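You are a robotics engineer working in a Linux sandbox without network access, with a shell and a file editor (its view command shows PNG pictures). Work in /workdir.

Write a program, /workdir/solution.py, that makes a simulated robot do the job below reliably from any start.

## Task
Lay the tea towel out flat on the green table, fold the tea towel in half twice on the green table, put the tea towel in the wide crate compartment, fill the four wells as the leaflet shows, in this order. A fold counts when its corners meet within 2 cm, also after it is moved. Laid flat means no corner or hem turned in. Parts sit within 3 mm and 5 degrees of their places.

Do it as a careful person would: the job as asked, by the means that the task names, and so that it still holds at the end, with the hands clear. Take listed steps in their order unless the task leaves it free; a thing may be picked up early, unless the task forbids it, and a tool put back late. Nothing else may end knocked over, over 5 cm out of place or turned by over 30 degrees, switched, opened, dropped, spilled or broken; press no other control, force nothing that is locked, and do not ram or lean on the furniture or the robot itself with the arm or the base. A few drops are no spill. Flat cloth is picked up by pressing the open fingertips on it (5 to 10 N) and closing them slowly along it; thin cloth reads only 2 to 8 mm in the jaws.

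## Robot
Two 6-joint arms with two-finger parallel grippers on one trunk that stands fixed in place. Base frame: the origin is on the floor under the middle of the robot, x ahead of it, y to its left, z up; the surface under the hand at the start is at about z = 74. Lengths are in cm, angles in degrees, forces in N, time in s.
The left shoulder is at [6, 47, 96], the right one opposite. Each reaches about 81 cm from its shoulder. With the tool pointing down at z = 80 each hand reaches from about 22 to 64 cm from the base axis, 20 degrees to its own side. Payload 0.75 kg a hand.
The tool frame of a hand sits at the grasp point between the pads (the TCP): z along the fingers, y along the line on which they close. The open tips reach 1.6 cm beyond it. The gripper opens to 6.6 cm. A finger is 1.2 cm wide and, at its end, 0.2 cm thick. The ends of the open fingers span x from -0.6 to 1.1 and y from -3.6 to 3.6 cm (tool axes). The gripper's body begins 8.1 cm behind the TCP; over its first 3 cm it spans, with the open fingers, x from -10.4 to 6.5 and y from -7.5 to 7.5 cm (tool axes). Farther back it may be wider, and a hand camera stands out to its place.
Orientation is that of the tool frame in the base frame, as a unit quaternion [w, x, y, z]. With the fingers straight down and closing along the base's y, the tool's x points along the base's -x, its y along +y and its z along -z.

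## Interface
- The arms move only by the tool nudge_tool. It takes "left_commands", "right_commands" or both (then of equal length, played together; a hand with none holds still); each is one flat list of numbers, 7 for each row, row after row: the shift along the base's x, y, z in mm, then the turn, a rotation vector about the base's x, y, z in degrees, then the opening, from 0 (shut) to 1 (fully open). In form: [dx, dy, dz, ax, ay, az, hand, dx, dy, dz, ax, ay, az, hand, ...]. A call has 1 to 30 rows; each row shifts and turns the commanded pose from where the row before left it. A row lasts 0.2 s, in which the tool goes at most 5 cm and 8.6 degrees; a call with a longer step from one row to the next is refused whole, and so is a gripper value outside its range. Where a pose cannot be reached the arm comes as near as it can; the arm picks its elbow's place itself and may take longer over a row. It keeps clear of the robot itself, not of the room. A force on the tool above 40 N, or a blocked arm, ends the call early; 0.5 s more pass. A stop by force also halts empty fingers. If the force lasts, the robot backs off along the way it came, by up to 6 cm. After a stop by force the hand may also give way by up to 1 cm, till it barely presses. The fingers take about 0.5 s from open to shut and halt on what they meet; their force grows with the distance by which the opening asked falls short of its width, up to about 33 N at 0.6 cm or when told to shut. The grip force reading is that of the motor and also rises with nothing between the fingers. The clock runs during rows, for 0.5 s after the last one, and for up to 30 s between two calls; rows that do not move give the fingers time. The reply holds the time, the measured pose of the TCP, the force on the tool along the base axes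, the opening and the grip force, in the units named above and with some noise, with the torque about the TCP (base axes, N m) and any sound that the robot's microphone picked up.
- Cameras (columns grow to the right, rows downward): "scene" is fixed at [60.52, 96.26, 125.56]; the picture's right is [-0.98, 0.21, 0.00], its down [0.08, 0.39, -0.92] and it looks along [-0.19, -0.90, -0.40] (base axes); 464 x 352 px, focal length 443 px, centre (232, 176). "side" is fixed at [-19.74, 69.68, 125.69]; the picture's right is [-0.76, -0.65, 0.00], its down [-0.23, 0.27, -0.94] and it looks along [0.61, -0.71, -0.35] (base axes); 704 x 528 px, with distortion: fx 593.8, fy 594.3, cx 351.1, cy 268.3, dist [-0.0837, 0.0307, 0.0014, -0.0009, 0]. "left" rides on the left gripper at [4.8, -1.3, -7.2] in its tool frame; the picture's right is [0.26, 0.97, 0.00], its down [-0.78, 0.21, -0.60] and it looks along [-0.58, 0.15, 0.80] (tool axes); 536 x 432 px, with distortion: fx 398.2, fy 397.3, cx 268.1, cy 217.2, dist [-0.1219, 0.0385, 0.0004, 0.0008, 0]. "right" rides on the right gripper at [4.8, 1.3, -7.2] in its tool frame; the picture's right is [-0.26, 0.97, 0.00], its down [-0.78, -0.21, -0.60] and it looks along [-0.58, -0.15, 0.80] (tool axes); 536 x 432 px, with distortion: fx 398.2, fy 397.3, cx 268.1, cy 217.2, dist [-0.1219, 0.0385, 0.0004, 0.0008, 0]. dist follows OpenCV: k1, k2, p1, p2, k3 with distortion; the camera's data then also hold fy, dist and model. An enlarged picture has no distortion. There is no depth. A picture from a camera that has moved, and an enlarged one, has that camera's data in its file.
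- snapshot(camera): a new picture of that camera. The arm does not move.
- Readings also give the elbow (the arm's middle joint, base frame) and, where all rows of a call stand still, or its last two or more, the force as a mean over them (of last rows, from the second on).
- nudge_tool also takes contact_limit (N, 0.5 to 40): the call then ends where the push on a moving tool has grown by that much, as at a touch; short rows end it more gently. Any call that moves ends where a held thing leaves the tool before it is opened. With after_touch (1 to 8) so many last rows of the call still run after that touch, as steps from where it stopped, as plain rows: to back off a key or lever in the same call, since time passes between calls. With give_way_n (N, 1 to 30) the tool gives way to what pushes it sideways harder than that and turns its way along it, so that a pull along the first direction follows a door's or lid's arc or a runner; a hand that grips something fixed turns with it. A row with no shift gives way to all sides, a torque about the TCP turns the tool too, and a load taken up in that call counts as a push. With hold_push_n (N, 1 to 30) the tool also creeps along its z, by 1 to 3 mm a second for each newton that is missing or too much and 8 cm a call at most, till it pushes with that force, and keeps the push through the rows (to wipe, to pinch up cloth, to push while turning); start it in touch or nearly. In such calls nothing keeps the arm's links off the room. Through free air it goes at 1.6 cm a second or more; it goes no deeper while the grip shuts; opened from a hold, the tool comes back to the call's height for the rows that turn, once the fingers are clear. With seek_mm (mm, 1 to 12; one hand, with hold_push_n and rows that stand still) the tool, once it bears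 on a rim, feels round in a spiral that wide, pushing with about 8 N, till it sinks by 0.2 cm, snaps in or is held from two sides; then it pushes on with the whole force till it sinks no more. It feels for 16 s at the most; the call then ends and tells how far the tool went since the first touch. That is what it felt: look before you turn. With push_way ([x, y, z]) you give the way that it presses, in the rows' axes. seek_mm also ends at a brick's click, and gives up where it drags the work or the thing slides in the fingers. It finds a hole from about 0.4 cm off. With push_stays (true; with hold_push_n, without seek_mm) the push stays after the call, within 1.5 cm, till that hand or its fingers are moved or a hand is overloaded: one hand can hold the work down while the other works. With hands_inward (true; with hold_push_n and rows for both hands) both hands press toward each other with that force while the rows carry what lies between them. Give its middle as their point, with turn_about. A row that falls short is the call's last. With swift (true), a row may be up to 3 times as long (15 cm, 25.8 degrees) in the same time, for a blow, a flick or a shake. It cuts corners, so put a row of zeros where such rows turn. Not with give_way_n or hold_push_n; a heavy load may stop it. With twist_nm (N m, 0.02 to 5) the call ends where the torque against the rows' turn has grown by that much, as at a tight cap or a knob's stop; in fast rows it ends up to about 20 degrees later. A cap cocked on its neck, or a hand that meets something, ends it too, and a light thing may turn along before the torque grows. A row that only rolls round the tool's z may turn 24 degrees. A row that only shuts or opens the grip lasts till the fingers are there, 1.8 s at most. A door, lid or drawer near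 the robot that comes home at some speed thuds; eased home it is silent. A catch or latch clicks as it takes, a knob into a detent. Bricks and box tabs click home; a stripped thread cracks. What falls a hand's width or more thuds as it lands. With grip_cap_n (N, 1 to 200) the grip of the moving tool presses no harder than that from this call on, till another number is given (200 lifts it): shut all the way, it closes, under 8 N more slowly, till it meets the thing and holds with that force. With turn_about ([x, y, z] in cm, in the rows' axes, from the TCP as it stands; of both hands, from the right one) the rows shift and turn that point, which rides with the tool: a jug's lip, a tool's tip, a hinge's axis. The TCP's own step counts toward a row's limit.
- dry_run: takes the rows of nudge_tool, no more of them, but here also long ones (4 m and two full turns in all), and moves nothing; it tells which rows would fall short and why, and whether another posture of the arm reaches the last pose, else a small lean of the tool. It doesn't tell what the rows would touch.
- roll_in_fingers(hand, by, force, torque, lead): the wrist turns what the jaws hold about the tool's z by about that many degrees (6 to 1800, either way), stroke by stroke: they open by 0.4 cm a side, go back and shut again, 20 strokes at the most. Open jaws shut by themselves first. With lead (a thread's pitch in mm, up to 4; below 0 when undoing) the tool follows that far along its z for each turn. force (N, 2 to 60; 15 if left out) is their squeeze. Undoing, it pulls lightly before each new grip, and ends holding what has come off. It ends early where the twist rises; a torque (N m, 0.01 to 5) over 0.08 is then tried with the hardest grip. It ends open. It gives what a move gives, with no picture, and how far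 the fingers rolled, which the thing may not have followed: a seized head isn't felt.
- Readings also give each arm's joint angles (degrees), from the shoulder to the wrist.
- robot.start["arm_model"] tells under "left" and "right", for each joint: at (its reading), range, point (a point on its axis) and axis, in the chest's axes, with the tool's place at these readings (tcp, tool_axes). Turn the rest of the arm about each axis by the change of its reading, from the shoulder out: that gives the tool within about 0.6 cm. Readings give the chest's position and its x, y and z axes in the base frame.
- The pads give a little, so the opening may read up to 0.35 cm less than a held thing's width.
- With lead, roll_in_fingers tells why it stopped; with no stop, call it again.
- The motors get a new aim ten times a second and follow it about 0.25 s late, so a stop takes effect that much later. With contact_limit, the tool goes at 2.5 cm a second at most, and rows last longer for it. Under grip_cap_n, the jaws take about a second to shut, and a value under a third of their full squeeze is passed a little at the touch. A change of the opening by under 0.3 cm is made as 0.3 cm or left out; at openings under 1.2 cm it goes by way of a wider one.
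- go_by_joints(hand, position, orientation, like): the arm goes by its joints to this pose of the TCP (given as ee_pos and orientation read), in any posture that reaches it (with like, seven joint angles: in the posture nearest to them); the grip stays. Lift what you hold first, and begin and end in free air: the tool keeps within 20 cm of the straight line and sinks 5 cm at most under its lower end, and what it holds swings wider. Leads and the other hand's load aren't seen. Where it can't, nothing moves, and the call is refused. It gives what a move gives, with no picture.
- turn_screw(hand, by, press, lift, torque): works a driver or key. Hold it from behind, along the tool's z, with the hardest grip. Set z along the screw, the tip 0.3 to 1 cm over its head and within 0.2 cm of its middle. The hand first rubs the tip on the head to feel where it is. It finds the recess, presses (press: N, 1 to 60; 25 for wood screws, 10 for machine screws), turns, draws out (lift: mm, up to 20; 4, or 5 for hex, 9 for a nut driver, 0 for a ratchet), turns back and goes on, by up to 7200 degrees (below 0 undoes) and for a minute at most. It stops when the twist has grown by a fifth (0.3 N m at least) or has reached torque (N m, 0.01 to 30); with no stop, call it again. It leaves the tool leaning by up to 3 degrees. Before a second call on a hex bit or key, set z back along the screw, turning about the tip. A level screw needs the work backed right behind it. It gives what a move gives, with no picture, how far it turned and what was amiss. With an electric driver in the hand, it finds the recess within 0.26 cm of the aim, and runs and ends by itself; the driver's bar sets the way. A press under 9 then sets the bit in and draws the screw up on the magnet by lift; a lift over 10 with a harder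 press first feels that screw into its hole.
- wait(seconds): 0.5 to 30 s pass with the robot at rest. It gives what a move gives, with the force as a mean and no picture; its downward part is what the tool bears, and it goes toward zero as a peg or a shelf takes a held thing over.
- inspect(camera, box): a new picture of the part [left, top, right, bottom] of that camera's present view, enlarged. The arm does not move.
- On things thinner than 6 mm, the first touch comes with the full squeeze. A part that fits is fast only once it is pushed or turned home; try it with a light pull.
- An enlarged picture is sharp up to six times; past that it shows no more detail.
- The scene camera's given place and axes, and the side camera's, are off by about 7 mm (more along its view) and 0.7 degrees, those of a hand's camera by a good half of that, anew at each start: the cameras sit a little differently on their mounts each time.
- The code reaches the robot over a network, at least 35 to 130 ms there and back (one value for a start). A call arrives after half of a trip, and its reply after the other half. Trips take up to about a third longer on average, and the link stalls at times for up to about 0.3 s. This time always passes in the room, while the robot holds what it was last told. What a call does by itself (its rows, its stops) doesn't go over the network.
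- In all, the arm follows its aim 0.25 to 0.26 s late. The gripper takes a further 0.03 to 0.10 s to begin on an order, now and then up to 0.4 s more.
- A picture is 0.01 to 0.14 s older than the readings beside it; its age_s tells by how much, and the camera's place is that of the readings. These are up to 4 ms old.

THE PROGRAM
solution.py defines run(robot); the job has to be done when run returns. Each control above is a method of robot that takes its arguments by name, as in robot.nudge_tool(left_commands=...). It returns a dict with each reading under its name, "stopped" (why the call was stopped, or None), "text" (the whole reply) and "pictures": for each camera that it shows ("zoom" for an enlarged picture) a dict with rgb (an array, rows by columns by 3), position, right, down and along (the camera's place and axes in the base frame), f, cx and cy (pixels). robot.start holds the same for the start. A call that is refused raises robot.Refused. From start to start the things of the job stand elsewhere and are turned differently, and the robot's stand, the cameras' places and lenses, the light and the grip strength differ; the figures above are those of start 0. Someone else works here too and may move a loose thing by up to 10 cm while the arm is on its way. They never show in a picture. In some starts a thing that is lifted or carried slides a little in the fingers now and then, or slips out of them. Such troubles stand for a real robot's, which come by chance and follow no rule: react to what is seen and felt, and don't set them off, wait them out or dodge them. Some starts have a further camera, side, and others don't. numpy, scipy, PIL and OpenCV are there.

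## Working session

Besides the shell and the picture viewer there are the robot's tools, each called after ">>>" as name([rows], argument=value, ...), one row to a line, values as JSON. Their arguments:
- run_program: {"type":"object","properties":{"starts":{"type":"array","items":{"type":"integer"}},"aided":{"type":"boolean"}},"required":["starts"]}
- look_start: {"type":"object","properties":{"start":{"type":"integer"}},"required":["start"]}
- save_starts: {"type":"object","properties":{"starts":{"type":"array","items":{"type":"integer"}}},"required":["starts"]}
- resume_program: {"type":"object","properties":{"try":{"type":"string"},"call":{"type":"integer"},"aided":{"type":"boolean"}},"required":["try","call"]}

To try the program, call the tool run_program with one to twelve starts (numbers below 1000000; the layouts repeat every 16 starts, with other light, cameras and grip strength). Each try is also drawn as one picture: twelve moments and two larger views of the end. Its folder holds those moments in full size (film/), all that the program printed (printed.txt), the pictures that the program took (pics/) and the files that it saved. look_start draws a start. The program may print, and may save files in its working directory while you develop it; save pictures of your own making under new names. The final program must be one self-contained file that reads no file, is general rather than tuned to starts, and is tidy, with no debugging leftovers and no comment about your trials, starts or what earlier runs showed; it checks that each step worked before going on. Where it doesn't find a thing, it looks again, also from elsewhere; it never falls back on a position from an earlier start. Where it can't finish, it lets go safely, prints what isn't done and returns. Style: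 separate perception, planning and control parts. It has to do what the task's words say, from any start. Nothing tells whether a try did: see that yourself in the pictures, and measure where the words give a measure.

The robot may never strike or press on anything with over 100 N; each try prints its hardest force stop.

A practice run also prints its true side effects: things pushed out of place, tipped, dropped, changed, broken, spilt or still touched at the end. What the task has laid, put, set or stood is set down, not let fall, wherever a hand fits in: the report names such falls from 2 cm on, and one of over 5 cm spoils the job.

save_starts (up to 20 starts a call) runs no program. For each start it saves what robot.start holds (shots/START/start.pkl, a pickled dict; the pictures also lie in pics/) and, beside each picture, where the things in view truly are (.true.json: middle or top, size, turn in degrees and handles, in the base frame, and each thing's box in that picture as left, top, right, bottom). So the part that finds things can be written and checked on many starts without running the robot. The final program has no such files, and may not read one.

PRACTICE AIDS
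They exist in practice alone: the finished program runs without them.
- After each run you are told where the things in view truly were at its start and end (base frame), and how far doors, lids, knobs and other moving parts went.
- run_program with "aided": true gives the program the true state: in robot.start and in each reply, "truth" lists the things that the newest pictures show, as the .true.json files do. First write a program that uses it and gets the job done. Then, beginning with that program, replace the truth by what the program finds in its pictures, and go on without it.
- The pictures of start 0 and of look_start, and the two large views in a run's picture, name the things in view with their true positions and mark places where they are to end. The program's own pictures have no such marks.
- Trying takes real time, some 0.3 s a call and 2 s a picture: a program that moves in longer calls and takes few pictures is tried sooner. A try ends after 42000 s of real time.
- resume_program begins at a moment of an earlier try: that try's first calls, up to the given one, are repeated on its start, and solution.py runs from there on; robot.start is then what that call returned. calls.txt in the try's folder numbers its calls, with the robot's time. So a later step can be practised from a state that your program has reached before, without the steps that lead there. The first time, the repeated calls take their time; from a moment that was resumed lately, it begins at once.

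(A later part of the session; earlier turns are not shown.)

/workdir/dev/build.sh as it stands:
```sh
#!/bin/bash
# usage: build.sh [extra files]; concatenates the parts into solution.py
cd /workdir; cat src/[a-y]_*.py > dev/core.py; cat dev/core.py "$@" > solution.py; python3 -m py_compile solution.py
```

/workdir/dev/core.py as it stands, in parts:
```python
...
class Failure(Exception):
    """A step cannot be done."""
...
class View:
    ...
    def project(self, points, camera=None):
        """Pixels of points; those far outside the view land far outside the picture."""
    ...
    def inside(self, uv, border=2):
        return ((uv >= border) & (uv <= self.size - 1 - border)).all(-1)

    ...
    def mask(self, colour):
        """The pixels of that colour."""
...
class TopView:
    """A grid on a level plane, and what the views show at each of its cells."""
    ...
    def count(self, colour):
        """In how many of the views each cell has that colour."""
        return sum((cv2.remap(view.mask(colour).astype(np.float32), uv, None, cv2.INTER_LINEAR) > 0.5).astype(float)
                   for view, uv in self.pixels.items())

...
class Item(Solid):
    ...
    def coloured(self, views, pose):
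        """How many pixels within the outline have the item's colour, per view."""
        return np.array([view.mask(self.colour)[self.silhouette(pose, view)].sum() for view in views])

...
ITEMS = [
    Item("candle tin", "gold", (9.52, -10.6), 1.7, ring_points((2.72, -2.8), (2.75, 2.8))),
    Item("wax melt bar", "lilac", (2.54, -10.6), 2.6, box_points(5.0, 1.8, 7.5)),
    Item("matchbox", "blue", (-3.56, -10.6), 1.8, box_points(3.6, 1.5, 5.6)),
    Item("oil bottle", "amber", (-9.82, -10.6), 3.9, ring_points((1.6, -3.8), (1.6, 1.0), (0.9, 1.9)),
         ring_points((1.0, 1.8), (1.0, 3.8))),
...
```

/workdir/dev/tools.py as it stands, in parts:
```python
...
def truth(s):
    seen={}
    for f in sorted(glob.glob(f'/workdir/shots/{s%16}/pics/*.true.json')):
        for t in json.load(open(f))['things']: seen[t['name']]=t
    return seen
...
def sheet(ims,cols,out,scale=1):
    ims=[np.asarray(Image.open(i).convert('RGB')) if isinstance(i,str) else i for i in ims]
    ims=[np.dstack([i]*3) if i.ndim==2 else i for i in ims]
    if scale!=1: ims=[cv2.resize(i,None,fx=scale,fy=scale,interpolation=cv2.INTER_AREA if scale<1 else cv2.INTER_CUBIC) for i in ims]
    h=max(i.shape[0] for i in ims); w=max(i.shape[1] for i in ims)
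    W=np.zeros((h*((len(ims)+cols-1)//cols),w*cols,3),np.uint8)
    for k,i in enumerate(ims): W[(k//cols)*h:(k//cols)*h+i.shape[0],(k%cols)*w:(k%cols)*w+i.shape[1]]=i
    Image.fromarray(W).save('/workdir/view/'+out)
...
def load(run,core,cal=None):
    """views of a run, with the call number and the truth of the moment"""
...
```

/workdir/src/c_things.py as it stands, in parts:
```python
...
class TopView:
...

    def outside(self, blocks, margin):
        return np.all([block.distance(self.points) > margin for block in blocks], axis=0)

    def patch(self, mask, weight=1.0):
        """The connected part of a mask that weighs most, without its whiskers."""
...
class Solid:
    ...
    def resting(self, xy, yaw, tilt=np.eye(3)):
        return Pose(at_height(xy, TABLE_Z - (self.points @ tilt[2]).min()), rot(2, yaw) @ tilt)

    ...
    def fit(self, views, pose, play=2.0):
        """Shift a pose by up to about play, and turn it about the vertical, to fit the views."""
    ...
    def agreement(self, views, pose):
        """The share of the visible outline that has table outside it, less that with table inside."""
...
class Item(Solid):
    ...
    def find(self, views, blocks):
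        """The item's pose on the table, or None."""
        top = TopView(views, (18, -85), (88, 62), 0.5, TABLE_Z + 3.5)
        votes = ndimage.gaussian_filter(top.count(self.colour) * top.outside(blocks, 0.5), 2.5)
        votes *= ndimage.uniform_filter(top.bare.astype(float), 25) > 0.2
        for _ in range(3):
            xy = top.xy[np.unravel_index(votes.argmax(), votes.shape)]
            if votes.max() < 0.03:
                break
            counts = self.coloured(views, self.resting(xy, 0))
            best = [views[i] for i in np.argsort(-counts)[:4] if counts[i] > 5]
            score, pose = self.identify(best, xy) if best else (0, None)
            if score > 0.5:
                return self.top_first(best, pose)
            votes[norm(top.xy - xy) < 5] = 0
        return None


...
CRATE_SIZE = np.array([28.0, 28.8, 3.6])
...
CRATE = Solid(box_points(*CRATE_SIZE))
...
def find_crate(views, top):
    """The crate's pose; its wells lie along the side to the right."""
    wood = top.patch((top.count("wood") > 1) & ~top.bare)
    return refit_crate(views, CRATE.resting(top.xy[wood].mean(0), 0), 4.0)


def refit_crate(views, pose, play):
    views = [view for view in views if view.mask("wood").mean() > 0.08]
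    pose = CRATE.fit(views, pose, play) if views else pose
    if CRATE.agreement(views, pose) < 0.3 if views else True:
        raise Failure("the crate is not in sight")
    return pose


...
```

```bash
cd /workdir/dev; cat cl5.py cl6.py cl7.py cl8.py e17.py
```

```text
def hem_of(C,d):
    """indices of the left and right corner of the near (d=1) or far (d=-1) long hem"""
    a,b=sorted([(1,2),(0,3)],key=lambda p:d*C[list(p),0].sum())[0]
    return (a,b) if C[a,1]>C[b,1] else (b,a)
def look4(g,tag,xs,y,half=19):
    for x in xs:
        g.travel({h:plan_look(g.arms[h],(x,y+SIDE[h]*half),34,g.blocks) for h in HANDS},{h:6.6 for h in HANDS}); [g.look(h) for h in HANDS]
    return tw(g,tag)
def take_hem(g,s,d,inner=3.1):
    def make(h,k):
        C=corners(g); i,j=hem_of(C,d); return hem_pinch(g,h,flat_corner(C,*((i,j) if h=='left' else (j,i))),s,-90*SIDE[h],k,inner)
    return sure(g,make,HANDS)
def sheet_of(G): return 45.1-sum(k.inset[0] for k in G.values()), 30.4-np.mean([k.inset[1] for k in G.values()]), {h:G[h].want for h in G}
def hang(g,G,x0,y,d):
    span,L,T=sheet_of(G); top=74+L+4
    g.carry(G,hoist(g,G,np.array([x0+d*12,y]),top,span)+[pair(np.array([x0,y]),top,90,span,T)],16,calm=True); both(g,'hung')
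    return lambda a,z:pair(np.array([x0+d*a,y]),74+z,90,span,T)
def flip_lay(g,G,y,d,speed):
    span,L,T=sheet_of(G); at=hang(g,G,44.5-d*16.5,y,d); D=L+3.5
    g.carry(G,[at(1,L+2.5),at(10,L-2.5),at(D-7,6),at(D-1,1.7),at(D,1.1)],speed,calm=True); rep(g,G,'laid'); tw(g,'laid'); g.let_go(G)
    return look4(g,'lay',(56,33)[::d],y)
def flatten(g,S,s,speed,y=12):
    o={3:65,5:62}[S]; tw(g,'parked')
    def make(h,k):
        if h=='left': return corner_pinch(g,h,Corner(corners(g)[2],along(o-135),along(o+135)),0,k)
        return hem_pinch(g,h,Corner(corners(g)[3],along(42),along(132)),s,180,k,3.1)
    G=sure(g,make,HANDS); span=29.5-2.4-s
    g.carry(G,hoist(g,G,np.array([43,-11]),119.5,span,180),18,calm=True); tw(g,'hang'); T={h:G[h].want for h in G}
    g.carry(G,[pair(np.array([43,-11+d]),z,180,span,T) for d,z in((7,114),(17,102))],14,calm=True); g.jaws({'right':6.6})
    g.move({'left':[G['left'].carried(np.array([31,11,97.])),G['left'].carried(np.array([31,17,94.]))],'right':[G['right'].carried(np.array([54,-6,106.])),viewing_pose('right',(36,-6,74),34,tool_axes(45,0))]},20,True); g.look('right'); C=tw(g,'let go')
    def make(h,k):
        C=corners(g); b=unit(C[0]-C[1]); return hem_pinch(g,h,Corner(C[1],across(b),b),s,90,k,3.1)
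    G['right']=sure(g,make,['right'])['right']; L=G['left']; L.inset=L.inset[::-1]
    C=flip_lay(g,G,y,1,speed); d=1
    if max(abs(norm(C-np.roll(C,1,0))-[45,30.3,45,30.3]))>1.4:
        g.robot.say('AGAIN',d)
        flip_lay(g,take_hem(g,s,d),y,d,speed)
    return d
def fold1(g,s,d,apex,speed,y=13.5):
    idx=hem_of(corners(g),-d); G=take_hem(g,s,d); tw(g,'gripped'); span,L,T=sheet_of(G); R=L-15.2; at=hang(g,G,39.5-d*10.5,y,d)
    g.carry(G,[at(1,L+2.5),at(10,L-2.5),at(10+R+1,R-2)],speed,calm=True); C=tw(g,'flipped')
    def arc(C,a,z):
        l,r=C[idx[0]],C[idx[1]]; u=unit(l-r); b=-across(u)*d; phi=np.clip(heading(u)-90,-6,6)
        foot=r+u*(y-r[1])/u[1]; mid=np.array([foot[0]+d*15,y])-b*(15-(30.4-L)+.2-a)
        return pair(mid,74+z,90+phi,span,{h:T[h]+phi for h in T})
    g.carry(G,[arc(C,R+1,apex*R),arc(C,.6*R,(apex-.15)*R)],10); [g.look(h) for h in G]; C=tw(g,'over0')
    g.carry(G,[arc(C,.28*R,.52*R)],10); [g.look(h) for h in G]; C=tw(g,'over')
    g.carry(G,[arc(C,.06*R,.25*R),arc(C,0,1.)],7); rep(g,G,'down'); [g.look(h) for h in G]; tw(g,'held1')
    g.let_go(G,rise=7); C=look4(g,'FOLD1',(39,),y); g.robot.say('GAP1',*[(C[3-i]-C[i])*[d,1] for i in idx])
def transfer(g,u,side,inner):
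    h='right'; c=corners(g).mean(0); w=-across(u)*(1 if c[0]<37 else -1); mid=c+w*7.4+u*11; box=np.array([42,-30.5]); y0=-55
    skid(g,'left',(mid,y0+heading(u)-90),(np.array([41.,2]),y0),6.,4.,74.6); sg=np.sign(w[0])
    g.travel({'left':HOME['left'],h:plan_look(g.arms[h],(41,-3),32,g.blocks)},{x:6.6 for x in HANDS}); g.look(h); C=both(g,'SKID'); g.robot.say('GAPs',C-C.mean(0),round(norm(C[:,None]-C).max(),2))
    def make(h,k):
        C=corners(g); c=C.mean(0); return hem_pinch(g,h,Corner(np.array([c[0],C[:,1].min()]),along(90-90*sg),along(90)),side,180-90*sg,k,inner+min(1,np.ptp(C[:,1])),4)
    G=sure(g,make,[h]); k=G[h]; g.look(h); both(g,'gripped3'); p=tip_of(g.target(h)); inner=k.inset[1]
    at=lambda x,y,z,t=0:{h:(np.array([x,y,74.5+z]),90*t)}
    L=22.5-inner; a=box[0]-15; b=box[0]+11.6-inner; y=box[1]+.8+(side-7.6)*sg
    g.carry(G,[at(p[0],p[1]+2,8),at(p[0],p[1]+8,L+2),at(p[0],p[1]+6,L+6,.1),at((p[0]+a)/2,(p[1]+y)/2,L+6,.5),at(a+5,y,L+6,1),at(a+4,y,L+2,1)],12,calm=True); both(g,'hang3')
    g.carry(G,[at(a+(b-a)*.35,y,L-1.5,1),at(a+(b-a)*.8,y,8,1),at(b,y,3.5,1),at(b,y,1.2,1)],8)
    both(g,'held3'); g.let_go(G,3,10); C=tw(g,'MOVED'); g.robot.say('GAP3',C-C.mean(0),round(norm(C[:,None]-C).max(),2))
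    g.travel({h:plan_look(g.arms[h],box,34,g.blocks)},{h:6.6}); g.look(h); both(g,'end')
def fold2E(g,d,side=7.4,over=3.6,tilt=35,apex=16,edge=55.):
    h='left'
    def axis(C):
        Rt,Lf=sorted([(C[0]+C[1])/2,(C[2]+C[3])/2],key=lambda p:p[1]); return Rt,Lf,unit(Lf-Rt)
    Rt,Lf,u=axis(corners(g)); a=Lf-across(u)*7.4*d-u*5.8
    g.travel({'right':HOME['right']},ease=False)
    skid(g,h,(a,heading(u)-180),(np.array([37.,edge+over-5.8]),-90))
    g.travel({h:plan_look(g.arms[h],(37,edge-2),28,g.blocks),'right':plan_look(g.arms['right'],(37,edge+over-43),30,g.blocks)},{x:6.6 for x in HANDS}); [g.look(x) for x in HANDS]; C=both(g,'overhang')
    Rt,Lf,u=axis(C); w=-across(u)*d; gap=.9; t=(edge+gap-(Rt+w*side)[1])/u[1]; tip=Rt+w*side+u*t; inner=45-t; yaw=heading(u)-90; g.robot.say('inner',inner,tip)
    P=lambda xy,z,roll,yaw=yaw:tip_pose(at_height(xy,z),tool_axes(yaw,0,roll))
    g.travel({h:P(tip+u*7,87,-78),'right':HOME['right']},{h:6.2},ease=False); g.move({h:[P(tip+u*7,73.7,-78),P(tip+u*1,73.7,-78)]},12); g.settle([h],.2,2); g.look(h)
    g.move({h:P(tip,73.7,-78)},6); g.jaws({h:0},6,{h:P(tip,74.3,-78)}); g.play({h:[g.goal[h]]*2}); rep(g,[h],'edge grip'); g.look(h); C=both(g,'gripped2')
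    if not g.holds_cloth(h): raise Failure('no edge grip')
    R=22.5-inner
    def arc(C,a,z,roll):
        c=axis(C)[0] if not idx else C[idx].mean(0); v=unit(tip-w*side-c); return P(c-across(v)*side*d+v*(inner+a),74+z,roll,heading(v)-90)
    idx=[0,1] if C[0,1]<C[3,1] else [2,3]
    g.move({h:[arc(C,2*R-1,2.5,-68),arc(C,2*R-5,7,-50),arc(C,2*R-12,apex*.8,-25),arc(C,R,apex,-5)]},12,True); g.look(h); C=both(g,'apex2')
    g.move({h:[arc(C,11,apex*.8,15),arc(C,4,7.5,tilt-8)]},10,True); g.look(h); C=both(g,'over2')
    g.move({h:[arc(C,.3,3.5,tilt),arc(C,-.2,1.0,tilt)]},7,True); rep(g,[h],'down'); g.look(h); both(g,'held2')
    g.jaws({h:1.6},3,{h:arc(C,.2,1.4,tilt)}); g.move({h:[arc(C,-inner-1,1.6,tilt-10),arc(C,-inner-3,6,tilt-25)]},7,ease=False)
    C=both(g,'FOLD2'); g.robot.say('GAP2',C-C.mean(0),round(norm(C[:,None]-C).max(),2)); c=C.mean(0)
    g.travel({h:plan_look(g.arms[h],(37,c[1]+8),32,g.blocks)},{h:6.6}); g.look(h); return u
def see(g,name):
    c=np.array(g.robot.truth[name]['centre'])
    g.travel({'left':plan_look(g.arms['left'],c[:2],30,g.blocks)},{'left':6.6},ease=False); g.look('left')
def start_up(robot):
    g=Rig(robot); N=int(os.getcwd().split('start')[-1]); S=N%16
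    for h in HANDS: g.arms[h].errors=np.array(CAL[N][h]); g.resync(h)
    g.blocks+=[Block((42,-34),0,(14,14.4),77.6),Block((73.5,-25),6,(9.7,21),100.5,.5) if S==3 else Block((73.5,-38),-8,(9.7,21),100.5,.5)]
    g.travel({h:Pose(np.array([34,SIDE[h]*25,100.]),tool_axes(0)) for h in HANDS},ease=False)
    plan={3:[('wax melt bar',(68,34)),('small oil bottle',(67,50)),('blue matchbox',(68,42)),('candle tin',(59,50))],5:[('blue matchbox',(68,34)),('wax melt bar',(68,42)),('small oil bottle',(68,50))]}[S]
    for _ in range(3):
        for n,to in plan:
            robot.snapshot(camera='scene')
            if norm(np.array(robot.truth[n]['centre'][:2])-to)>3.5 and robot.truth[n].get('tilt',0)<20: park(g,n,to)
    return g,S,(N//16)*2+(S==5)
def pass1(g,S,s):
    o={3:65,5:62}[S]; tw(g,'parked')
    def make(h,k):
        if h=='left': return corner_pinch(g,h,Corner(corners(g)[2],along(o-135),along(o+135)),0,k)
        return hem_pinch(g,h,Corner(corners(g)[3],along(42),along(132)),s,180,k,3.4)
    G=sure(g,make,HANDS); span=29.5-2.4-s
    g.carry(G,hoist(g,G,np.array([44,-11]),119.5,span,180),18,calm=True); tw(g,'hang'); T={h:G[h].want for h in G}
    g.carry(G,[pair(np.array([44,-11+d]),z,180,span,T) for d,z in((7,114),(17,102))],14,calm=True); g.jaws({'right':6.6})
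    g.move({'left':[G['left'].carried(np.array([32,11,97.])),G['left'].carried(np.array([32,17,94.]))],'right':[G['right'].carried(np.array([55,-6,106.])),viewing_pose('right',(36,-6,74),34,tool_axes(45,0))]},20,True); g.look('right'); C=tw(g,'let go')
    def make(h,k):
        C=corners(g); b=unit(C[0]-C[1]); return hem_pinch(g,h,Corner(C[1],across(b),b),s,90,k,3.4)
    G['right']=sure(g,make,['right'])['right']; L=G['left']; L.inset=L.inset[::-1]; return G
SWINGS={'slow':(0,2.5,None),'soft':(11,1.5,[(-3.5,1),(-3.5,0),(3.6,-2.8),(3.2,-3.5),(3,-3.7),(3,-3.7),(3,-3)]),
        'pump':(14,2,[(-5,1),(-5,0),(7,-5),(7,-8.5),(4,-4.5)]),'fling':(0,3,[(13,-4),(10,-9),(3,-5)])}
def cast(g,G,x,y,d,kind):
    """hang the sheet and lay its free hem down near x; the hands go on along d"""
    span,L,T=sheet_of(G); ahead,clear,rows=SWINGS[kind]; at=lambda a,z:pair(np.array([x+d*a,y]),74+z,90,span,T)
    g.carry(G,hoist(g,G,np.array([x+d*max(ahead,10),y]),74+L+clear+1,span)+[at(ahead,L+clear)],16,calm=True); tw(g,'hung')
    if rows is None: g.carry(G,[at(9,L-2.5),at(19,L-15)],12,calm=True)
    else:
        t=g.robot.t; P=np.cumsum(rows,0)+[ahead,L+clear]
        ok=g.play({h:[g.arms[h].inverse(k.carried(*at(*p)[h]),-3) for p in P] for h,k in G.items()},swift=kind!='soft'); g.robot.say('swing',kind,ok,round(g.robot.t-t,2),[g.opening(h) for h in G])
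    return at,L
LAYS={'shallow':(-2,14,[(0,1.8),(14,-1.8),(19,-6),(26,-14.5)]),'mid':(-1,14,[(0,2.2),(4,1.3),(12,-2.5),(22,-14.5)]),
      'quick':(-1,0,[(0,1.8),(4.6,-1),(4.4,-2),(3.6,-3.2),(3,-3.7),(3,-3.7),(3,-2.7)]),'soft2':(12,0,[(0,2.2),(-4.5,0),(-4.5,0),(3,-2),(3.4,-3.4),(3,-3.7),(3,-3.7),(3,-3.7)])}
def cast(g,G,x,y,d,kind,taut,H=28.8):
    span,L,T=sheet_of(G); ahead,speed,P=LAYS[kind]; P=np.array(P,float) if speed else np.cumsum(P,0); P=P+[ahead,H]
    at=lambda a,z:pair(np.array([x+d*a,y]),74+z,90,span+taut,T)
    g.carry(G,hoist(g,G,np.array([x+d*max(ahead,10),y]),74+H+3,span+taut)+[at(*P[0])],16,calm=True); tw(g,'hung')
    if speed: g.carry(G,[at(*p) for p in P[1:]],speed,calm=True)
    else: g.play({h:[g.arms[h].inverse(k.carried(*at(*p)[h]),-3) for p in P[1:]] for h,k in G.items()})
    return at,P[-1,0]
def offs(g,G,d,tag):
    C=both(g,tag); g.robot.say('OFF',tag,*[round(float(d*(tip_of(g.pose(h))[0]-C[i,0])),1) for h,i in(('left',3),('right',0))],[g.opening(h) for h in G]); return C
def fold1(g,s,kind,taut,more,e,y=13.5):
    G=take_hem(g,s,1,3.2); g.settle(G,.3,1); [g.look(h) for h in G]; tw(g,'gripped'); span,L,T=sheet_of(G)
    at,a=cast(g,G,28.5,y,1,kind,taut); g.carry(G,[at(a+1,12.5)],10); C=offs(g,G,1,'flipped'+kind)
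    def arc(C,angle,r,z=None,sp=0):
        l,rr=C[3],C[0]; u=unit(l-rr); b=-across(u); phi=np.clip(heading(u)-90,-6,6); foot=rr+u*(y-rr[1])/u[1]
        a,h=along(angle)*r; mid=np.array([foot[0]+15,y])-b*(.1+a)
        return pair(mid,74.3+(h if z is None else z),90+phi,span+sp,{h:T[h]+phi for h in T})
    g.carry(G,[arc(C,100,13),arc(C,72,13)],10); [g.look(h) for h in G]; C=tw(g,'over0')
    g.carry(G,[arc(C,72,14.2+more),arc(C,55,14+more),arc(C,35,13.7)],8); [g.look(h) for h in G]; C=tw(g,'over')
    g.carry(G,[arc(C,15,14.8-e),arc(C,0,14.8-e,.7)],7); rep(g,G,'down'); [g.look(h) for h in G]; tw(g,'held1')
    g.let_go(G,rise=7); C=look4(g,'FOLD1',(39,),y); g.robot.say('GAP1',C[2]-C[3],C[1]-C[0])
def lay_back(g,G,y,x=63.5):
    at,a=cast(g,G,x,y,-1,'quick',0)
    g.carry(G,[at(32.3,2.6),at(33.5,1.2)],12); offs(g,G,-1,'laid'); g.let_go(G); return look4(g,'lay',(56,33),y)
def centre_fold(g,d,w,s,speed,y=13.):
    def make(h,k):
        C=corners(g); L,R=(C[2]+C[3])/2,(C[0]+C[1])/2
        # aim by the stiff corners and the hems' mean direction
        c=(C[0]+C[2])/2; u=along(heading(C[2]-C[0])-math.degrees(math.atan2(30.4,45.1)))
        if abs(norm(C-np.roll(C,1,0))-[45,30.3,45,30.3]).max()<.9: u=unit(L-R); c=C.mean(0)
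        mid=c+u*SIDE[h]*(22.55-s); out=-across(u)*d; ww=w+.6*k
        opts=list(pinch_options(g.arms[h],mid-out*ww/2,out,ww,g.blocks,wrap(90-heading(u)),sweep=0.))
        p=min(opts,key=lambda o:o[0])[1]; p.want=wrap(90-heading(u)); p.mid=mid; return p
    G=sure(g,make,HANDS); rep(g,G,'arch'); g.robot.say('mids',[k.mid for k in G.values()]); [g.look(h) for h in G]; both(g,'gripped')
    span=norm(G['left'].mid-G['right'].mid); T={h:G[h].want for h in G}; x0=39.5-d*11.5
    at=lambda a,z:pair(np.array([x0+d*a,y]),74+z,90,span,T); mid=(G['left'].mid+G['right'].mid)/2
    g.carry(G,hoist(g,G,mid,74+17.5,span)+[at(0,17.5)],12,calm=True); [g.look(h) for h in G]; both(g,'hungC')
    g.carry(G,[at(2,15.5),at(7,13),at(11,10.3),at(19,2.6),at(20.5,1.2)],speed); rep(g,G,'down'); [g.look(h) for h in G]; both(g,'held1')
    g.let_go(G,rise=7); C=look4(g,'FOLD1',(39,),y); g.robot.say('GAP1',C[2]-C[3],C[1]-C[0]); return C
def main(robot):
    g,S,K=start_up(robot); J=K//2; d=(-1,1)[(J+K)%2]; w=(3.4,5.2)[J%2]; s=(1.8,2.6,3.4)[J%3]; speed=(10,16)[J//3]; side=(7.4,6.)[K%2]
    robot.say('variant',dict(d=d,w=w,s=s,speed=speed,side=side)); y=12
    C=lay_back(g,pass1(g,S,2.2),y)
    if max(abs(norm(C-np.roll(C,1,0))-[45,30.3,45,30.3]))>1.9:
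        robot.say('AGAIN'); G=take_hem(g,2.2,1,3.2); C=lay_back(g,G,y)
    robot.say('FLAT CALL',robot.n)
    C=centre_fold(g,d,w,s,speed); robot.say('FOLD1 CALL',robot.n)
    if max(norm(C[1]-C[0]),norm(C[2]-C[3]))>3.2: return
    u=fold2E(g,d); robot.say('FOLD2 CALL',robot.n); transfer(g,u,side,3.6)
```

```bash
cd /workdir/dev; bash build.sh; cat > p2.py <<'EOF'
from tools import *
import core,time,sys
from core import *
ims=[]
for s in [int(a) for a in sys.argv[1:]]:
    arms,V=load(f'005_start{s}',core); V=V[:20]; T=truth(s)
    top=TopView(V,(15,-90),(92,62),.3)
    w=top.count('wood'); c=top.count('cloth')
    im=np.dstack([np.clip(w*60,0,255),top.bare*120,np.clip(c*40,0,255)]).astype(np.uint8)[::-1,::-1]
    ims.append(im); print(s,[round(v.mask('wood').mean(),2) for v in V])
sheet(ims,3,'a.png',1)
EOF
python3 p2.py 0 1 2 3 4 5 8 9 12 13 14 15
```

```text
0 [np.float64(0.0), np.float64(0.02), np.float64(0.0), np.float64(0.01), np.float64(0.0), np.float64(0.01), np.float64(0.02), np.float64(0.35), np.float64(0.0), np.float64(0.37), np.float64(0.03), np.float64(0.32), np.float64(0.05), np.float64(0.32), np.float64(0.1), np.float64(0.5), np.float64(0.1), np.float64(0.23), np.float64(0.11), np.float64(0.18)]
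1 [np.float64(0.0), np.float64(0.0), np.float64(0.0), np.float64(0.0), np.float64(0.0), np.float64(0.0), np.float64(0.0), np.float64(0.29), np.float64(0.0), np.float64(0.41), np.float64(0.01), np.float64(0.31), np.float64(0.02), np.float64(0.31), np.float64(0.08), np.float64(0.48), np.float64(0.08), np.float64(0.2), np.float64(0.08), np.float64(0.21)]
2 [np.float64(0.0), np.float64(0.14), np.float64(0.0), np.float64(0.13), np.float64(0.01), np.float64(0.08), np.float64(0.0), np.float64(0.47), np.float64(0.02), np.float64(0.29), np.float64(0.08), np.float64(0.26), np.float64(0.08), np.float64(0.26), np.float64(0.13), np.float64(0.36), np.float64(0.14), np.float64(0.23), np.float64(0.15), np.float64(0.22)]
3 [np.float64(0.0), np.float64(0.13), np.float64(0.0), np.float64(0.1), np.float64(0.02), np.float64(0.08), np.float64(0.03), np.float64(0.53), np.float64(0.02), np.float64(0.31), np.float64(0.07), np.float64(0.27), np.float64(0.08), np.float64(0.27), np.float64(0.12), np.float64(0.38), np.float64(0.13), np.float64(0.2), np.float64(0.15), np.float64(0.21)]
4 [np.float64(0.0), np.float64(0.03), np.float64(0.0), np.float64(0.01), np.float64(0.0), np.float64(0.0), np.float64(0.01), np.float64(0.36), np.float64(0.0), np.float64(0.35), np.float64(0.01), np.float64(0.32), np.float64(0.05), np.float64(0.32), np.float64(0.08), np.float64(0.46), np.float64(0.1), np.float64(0.2), np.float64(0.09), np.float64(0.23)]
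5 [np.float64(0.0), np.float64(0.12), np.float64(0.0), np.float64(0.1), np.float64(0.01), np.float64(0.06), np.float64(0.01), np.float64(0.48), np.float64(0.03), np.float64(0.29), np.float64(0.09), np.float64(0.27), np.float64(0.09), np.float64(0.29), np.float64(0.13), np.float64(0.38), np.float64(0.15), np.float64(0.24), np.float64(0.15), np.float64(0.21)]
8 [np.float64(0.0), np.float64(0.0), np.float64(0.0), np.float64(0.01), np.float64(0.0), np.float64(0.0), np.float64(0.02), np.float64(0.26), np.float64(0.0), np.float64(0.38), np.float64(0.01), np.float64(0.28), np.float64(0.06), np.float64(0.35), np.float64(0.07), np.float64(0.52), np.float64(0.09), np.float64(0.25), np.float64(0.06), np.float64(0.23)]
9 [np.float64(0.0), np.float64(0.03), np.float64(0.0), np.float64(0.01), np.float64(0.0), np.float64(0.0), np.float64(0.0), np.float64(0.37), np.float64(0.0), np.float64(0.4), np.float64(0.03), np.float64(0.33), np.float64(0.06), np.float64(0.35), np.float64(0.1), np.float64(0.55), np.float64(0.11), np.float64(0.27), np.float64(0.12), np.float64(0.25)]
12 [np.float64(0.0), np.float64(0.05), np.float64(0.0), np.float64(0.01), np.float64(0.0), np.float64(0.01), np.float64(0.01), np.float64(0.37), np.float64(0.0), np.float64(0.37), np.float64(0.04), np.float64(0.31), np.float64(0.05), np.float64(0.31), np.float64(0.1), np.float64(0.47), np.float64(0.1), np.float64(0.24), np.float64(0.11), np.float64(0.25)]
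13 [np.float64(0.0), np.float64(0.0), np.float64(0.0), np.float64(0.0), np.float64(0.0), np.float64(0.0), np.float64(0.01), np.float64(0.28), np.float64(0.0), np.float64(0.39), np.float64(0.0), np.float64(0.28), np.float64(0.04), np.float64(0.32), np.float64(0.07), np.float64(0.52), np.float64(0.09), np.float64(0.28), np.float64(0.07), np.float64(0.26)]
14 [np.float64(0.0), np.float64(0.0), np.float64(0.0), np.float64(0.0), np.float64(0.0), np.float64(0.0), np.float64(0.01), np.float64(0.17), np.float64(0.0), np.float64(0.37), np.float64(0.0), np.float64(0.29), np.float64(0.02), np.float64(0.33), np.float64(0.06), np.float64(0.42), np.float64(0.08), np.float64(0.18), np.float64(0.05), np.float64(0.15)]
15 [np.float64(0.0), np.float64(0.01), np.float64(0.0), np.float64(0.01), np.float64(0.0), np.float64(0.0), np.float64(0.01), np.float64(0.34), np.float64(0.0), np.float64(0.36), np.float64(0.03), np.float64(0.3), np.float64(0.06), np.float64(0.32), np.float64(0.1), np.float64(0.49), np.float64(0.1), np.float64(0.2), np.float64(0.11), np.float64(0.19)]
```

View /workdir/view/a.png

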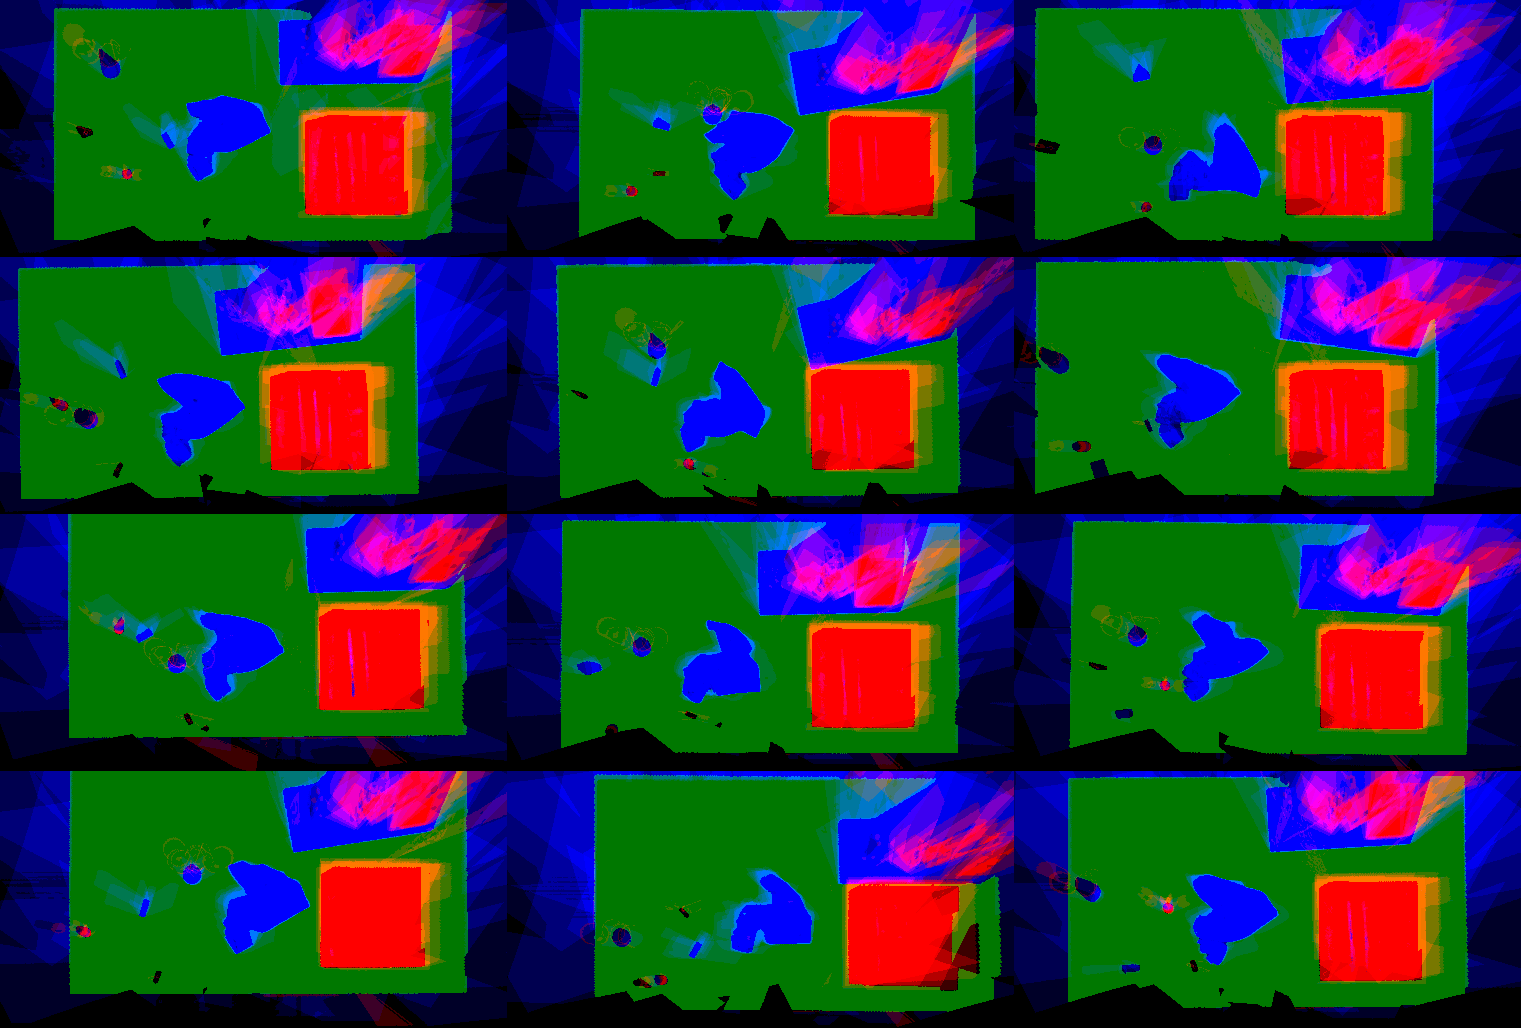

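```bash
cd /workdir/dev; python3 - <<'EOF'
import re
p='../src/c_things.py'; s=open(p).read()
s=s.replace('''    wood = top.patch((top.count("wood") > 1) & ~top.bare)
    return refit_crate(views, CRATE.resting(top.xy[wood].mean(0), 0), 4.0)
''','''    wood = ndimage.uniform_filter(((top.count("wood") > 1) & ~top.bare).astype(float), CRATE_SIZE[:2] // top.cell)
    return refit_crate(views, CRATE.resting(top.best(wood), 0), 3.0)
''')
s=s.replace('''    pose = CRATE.fit(views, pose, play) if views else pose
    if CRATE.agreement(views, pose) < 0.3 if views else True:
        raise Failure("the crate is not in sight")
    return pose
''','''    if views:
        pose = CRATE.fit(views, pose, play)
        if CRATE.agreement(views, pose) > 0.3:
            return pose
    raise Failure("the crate is not in sight")
''')
s=s.replace('''    def outside(self, blocks, margin):''','''    def best(self, scores):
        return self.xy[np.unravel_index(scores.argmax(), scores.shape)]

    def outside(self, blocks, margin):''')
s=s.replace("xy = top.xy[np.unravel_index(votes.argmax(), votes.shape)]","xy = top.best(votes)")
open(p,'w').write(s)
EOF
bash build.sh; python3 p1.py 2 4 5 8 9 12 13 14 15 0 1 3; python3 -c "
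from tools import *
print(truth(3)['tea towel'])"
```

```text
2 edge 0.5 crate [-0.4 -0.1] -0.4 leaf [ 72.3 -40. ] 5 0.53  | tin [-0.3 -0.1]  bar None mat [-0.  0.] -10 bot [-0.2  0.1]  1.3s 1.6s
4 edge 1.2 crate [0.4 0.2] 0.6 leaf [ 72.2 -47.7] 13 0.48  | tin [-0.3  0.7]  bar [0.2 1.3] -27 mat [-0.5  0.4] -0 bot [-0.2  0.1]  1.3s 0.8s
5 edge 0.5 crate [ 0.7 -0.4] -0.2 leaf [ 74.2 -39.1] -8 0.52  | tin [ 0.7 -0.3]  bar [ 0.8 -0.1] -1 mat [ 0.7 -0.1] 0 bot [ 0.7 -0.3]  1.3s 0.9s
8 edge 1.1 crate [0.2 0.5] 0.4 leaf [ 78.6 -51.6] 2 0.55 [78.4, -52.2, 2.0] | tin [-0.2  0.6]  bar [-0.2  0.6] -1 mat [-0.   0.3] 1 bot [-0.2  0.5]  0.9s 0.7s
9 edge 0.6 crate [ 0.  -0.1] -0.4 leaf [ 71.7 -34.6] 1 0.56  | tin [ 0.3 -0.1]  bar [ 0.4 -0.2] 1 mat [ 0.2 -0.1] 1 bot None 0.9s 0.5s
12 edge -0.0 crate [-0.5 -0.6] -0.7 leaf [ 72.2 -45.1] -3 0.58  | tin [ 0.4 -0.8]  bar [ 0.5 -0.4] -1 mat [ 0.6 -0.6] 0 bot [ 0.4 -0.6]  0.9s 0.7s
13 edge 1.1 crate [0.  0.1] 0.2 leaf [ 80.4 -45.3] 9 0.55  | tin [-0.1  0.3]  bar [-0.   0.3] -0 mat [-0.1  0.2] -0 bot [-0.1  0.3]  1.0s 0.5s
14 edge 0.7 crate [-0.2 -0.3] -0.3 leaf [ 67.5 -58.5] -1 0.23  | tin [ 0.4 -0.5]  bar [ 0.4 -0.2] 0 mat [ 0.4 -0.4] -1 bot [ 0.4 -0.3]  1.0s 0.8s
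15 edge 0.6 crate [ 1.1 -0.1] 0.2 leaf [ 78.6 -35.3] 3 0.57  | tin [ 0.7 -0. ]  bar [ 0.9 -0. ] -0 mat [ 0.9 -0. ] 0 bot [0.8 0. ]  1.2s 0.8s
0 edge 0.6 crate [-0.3 -0. ] -0.0 leaf [ 76.5 -42.9] 1 0.51  | tin [-0.3 -0.1]  bar [-0.3 -0.1] -0 mat [-0.2 -0.1] 1 bot [-0.3  0. ]  0.9s 0.5s
1 edge 0.2 crate [-0.5 -0.5] -0.4 leaf [ 70.3 -45. ] 9 0.45 [70.7, -44.4, 10.0] | tin [-0.3 -0.4]  bar [-0.  -0.5] -3 mat [ 0.1 -0.4] -0 bot [ 0.1 -0.4]  0.9s 0.6s
3 edge 0.8 crate [0.1 0.3] 0.8 leaf [ 74.3 -24.3] 6 0.65  | tin [-0.7  0.2]  bar [-0.6  0.4] 0 mat [-0.5  0.1] 1 bot [-0.9  0.2]  1.0s 0.9s
{'name': 'tea towel', 'centre': [43.0, 4.9, 75.8], 'corners': [[29.4, 8.3, 74.6], [46.7, -12.0, 74.1], [57.2, 6.7, 74.1], [55.5, 14.3, 74.1]], 'top_z': 80.2, 'own_corners': [[34.0, 12.2, 74.1], [42.1, 11.3, 74.1], [55.5, 14.3, 74.1], [46.7, -12.0, 74.1]], 'lies_open': 0.29, 'box': [275, 224, 375, 330]}
```

View /workdir/view/a.png

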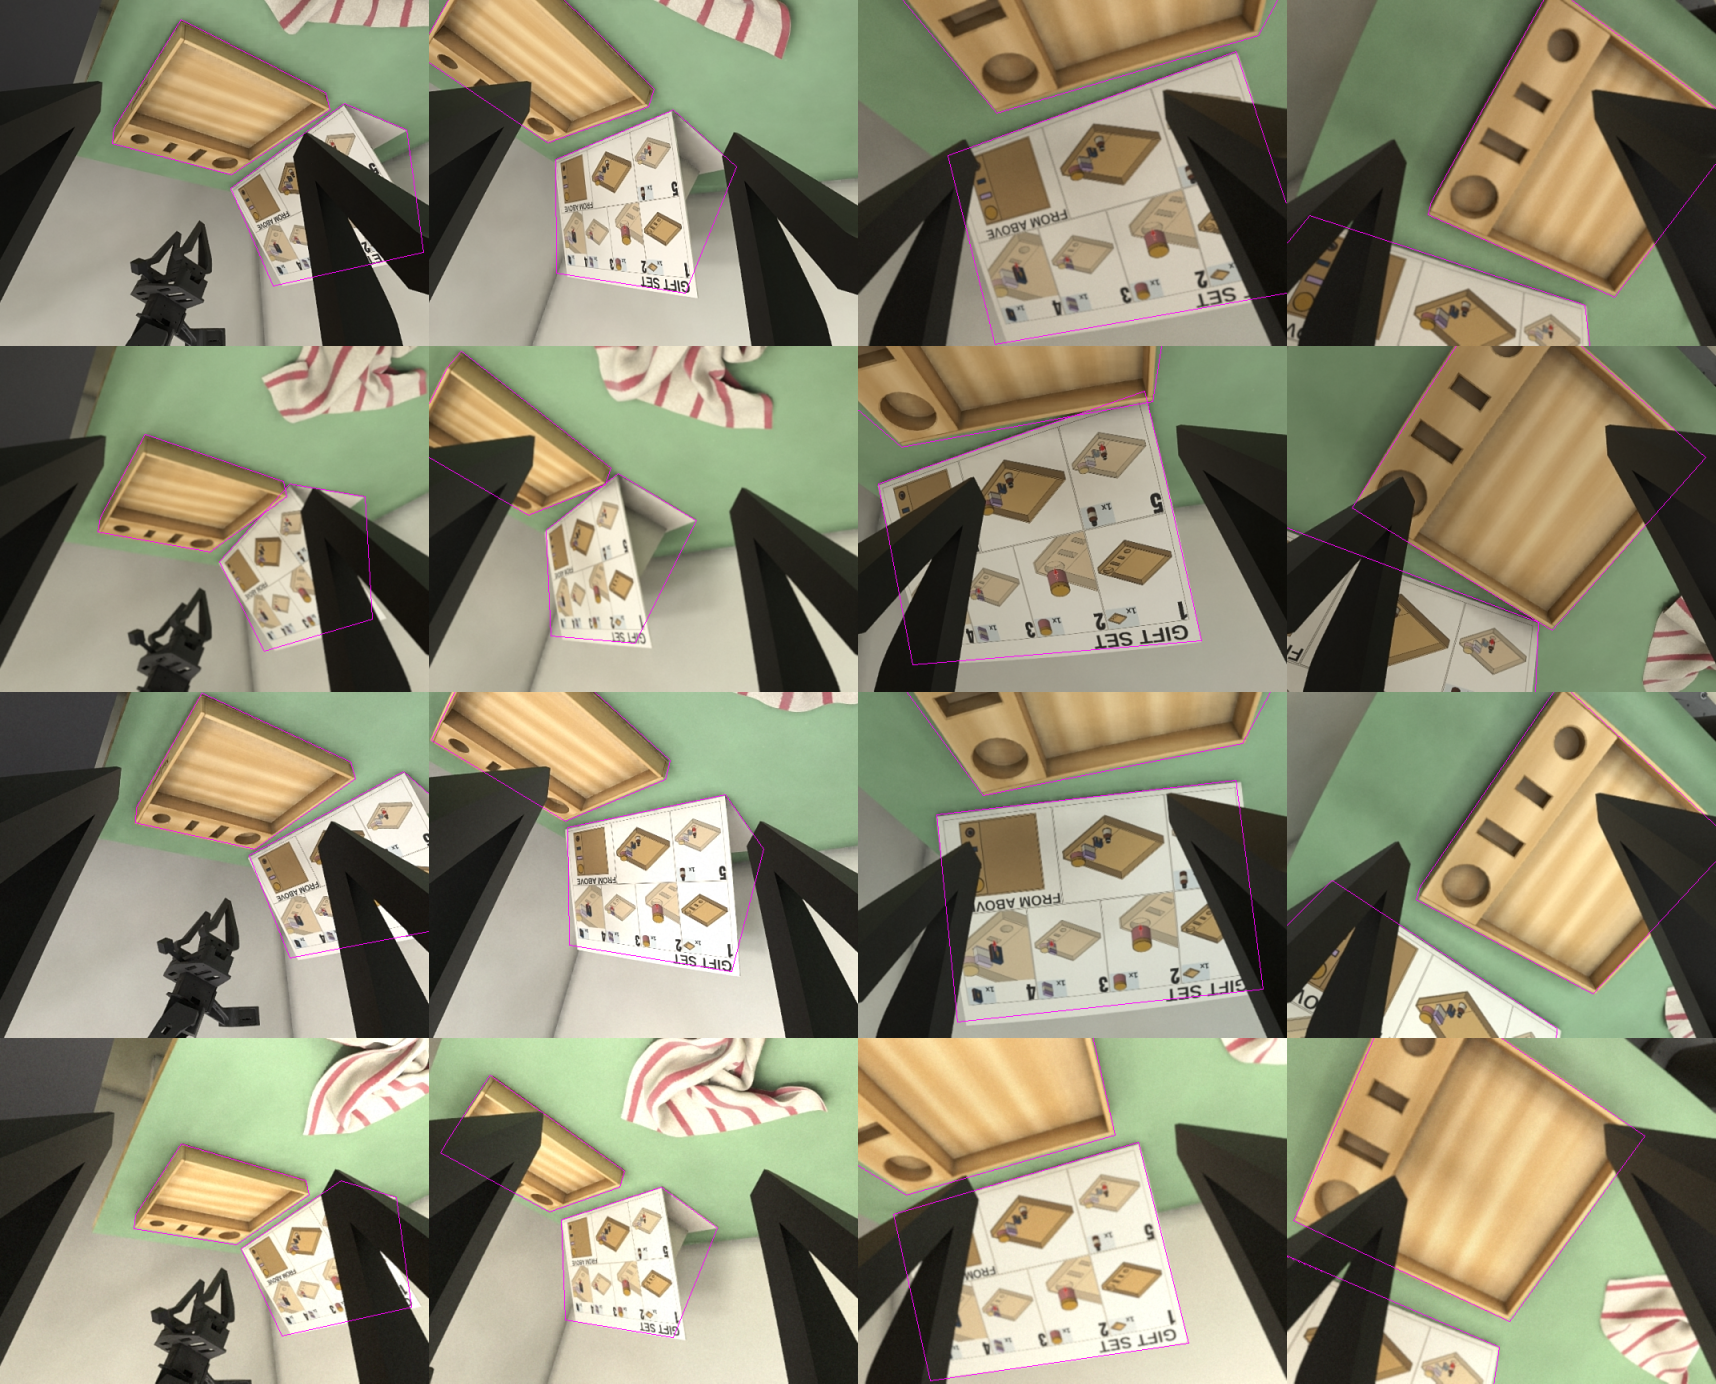

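```bash
cd /workdir/dev; cat > p3.py <<'EOF'
from tools import *
import core,time,sys
from core import *
N=('candle tin','wax melt bar','blue matchbox','small oil bottle'); ims=[]
for s,i in((2,1),(9,3),(4,1),(2,2)):
    arms,V=load(f'005_start{s}',core); V=V[:20]; T=truth(s)[N[i]]; it=ITEMS[i]
    P=it.resting(T['centre'],T['yaw']); c=it.coloured(V,P); print(s,T['centre'],c)
    k=0
    for v in V:
        uv=v.project(P.p)
        if v.inside(uv) and k<6:
            k+=1; im=v.rgb.copy(); m=v.mask(it.colour); t=v.mask('table'); im2=im.copy(); im2[m]=(255,0,255); im2[t]=(0,90,0)
            f=lambda im:cv2.resize(cv2.getRectSubPix(im,(110,110),tuple(map(float,uv))),None,fx=1.3,fy=1.3)
            ims.append(np.hstack([f(im),f(im2)]))
    ims+=[np.zeros((10,10,3),np.uint8)]*(6-k)
sheet(ims,6,'a.png',1)
EOF
python3 p3.py
```

```text
2 [69.0, 23.9, 77.7] [1173  547 1504  927 1331  632 2006    0   69    0  731    0    0    0    0    0    0    0    0    0]
9 [27.1, 30.3, 77.8] [0 0 0 0 0 0 0 0 0 0 0 0 0 0 0 0 0 0 0 0]
4 [56.0, 16.8, 77.7] [ 775  935 1163 1412  915  786 1178    0   75    0   53    0 1148    0  465    0    0    0    0    0]
2 [47.5, 49.8, 76.8] [   0    0 1169    0    0  416    0    0    0    0    0    0    0    0    0    0    0    0    0    0]
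```

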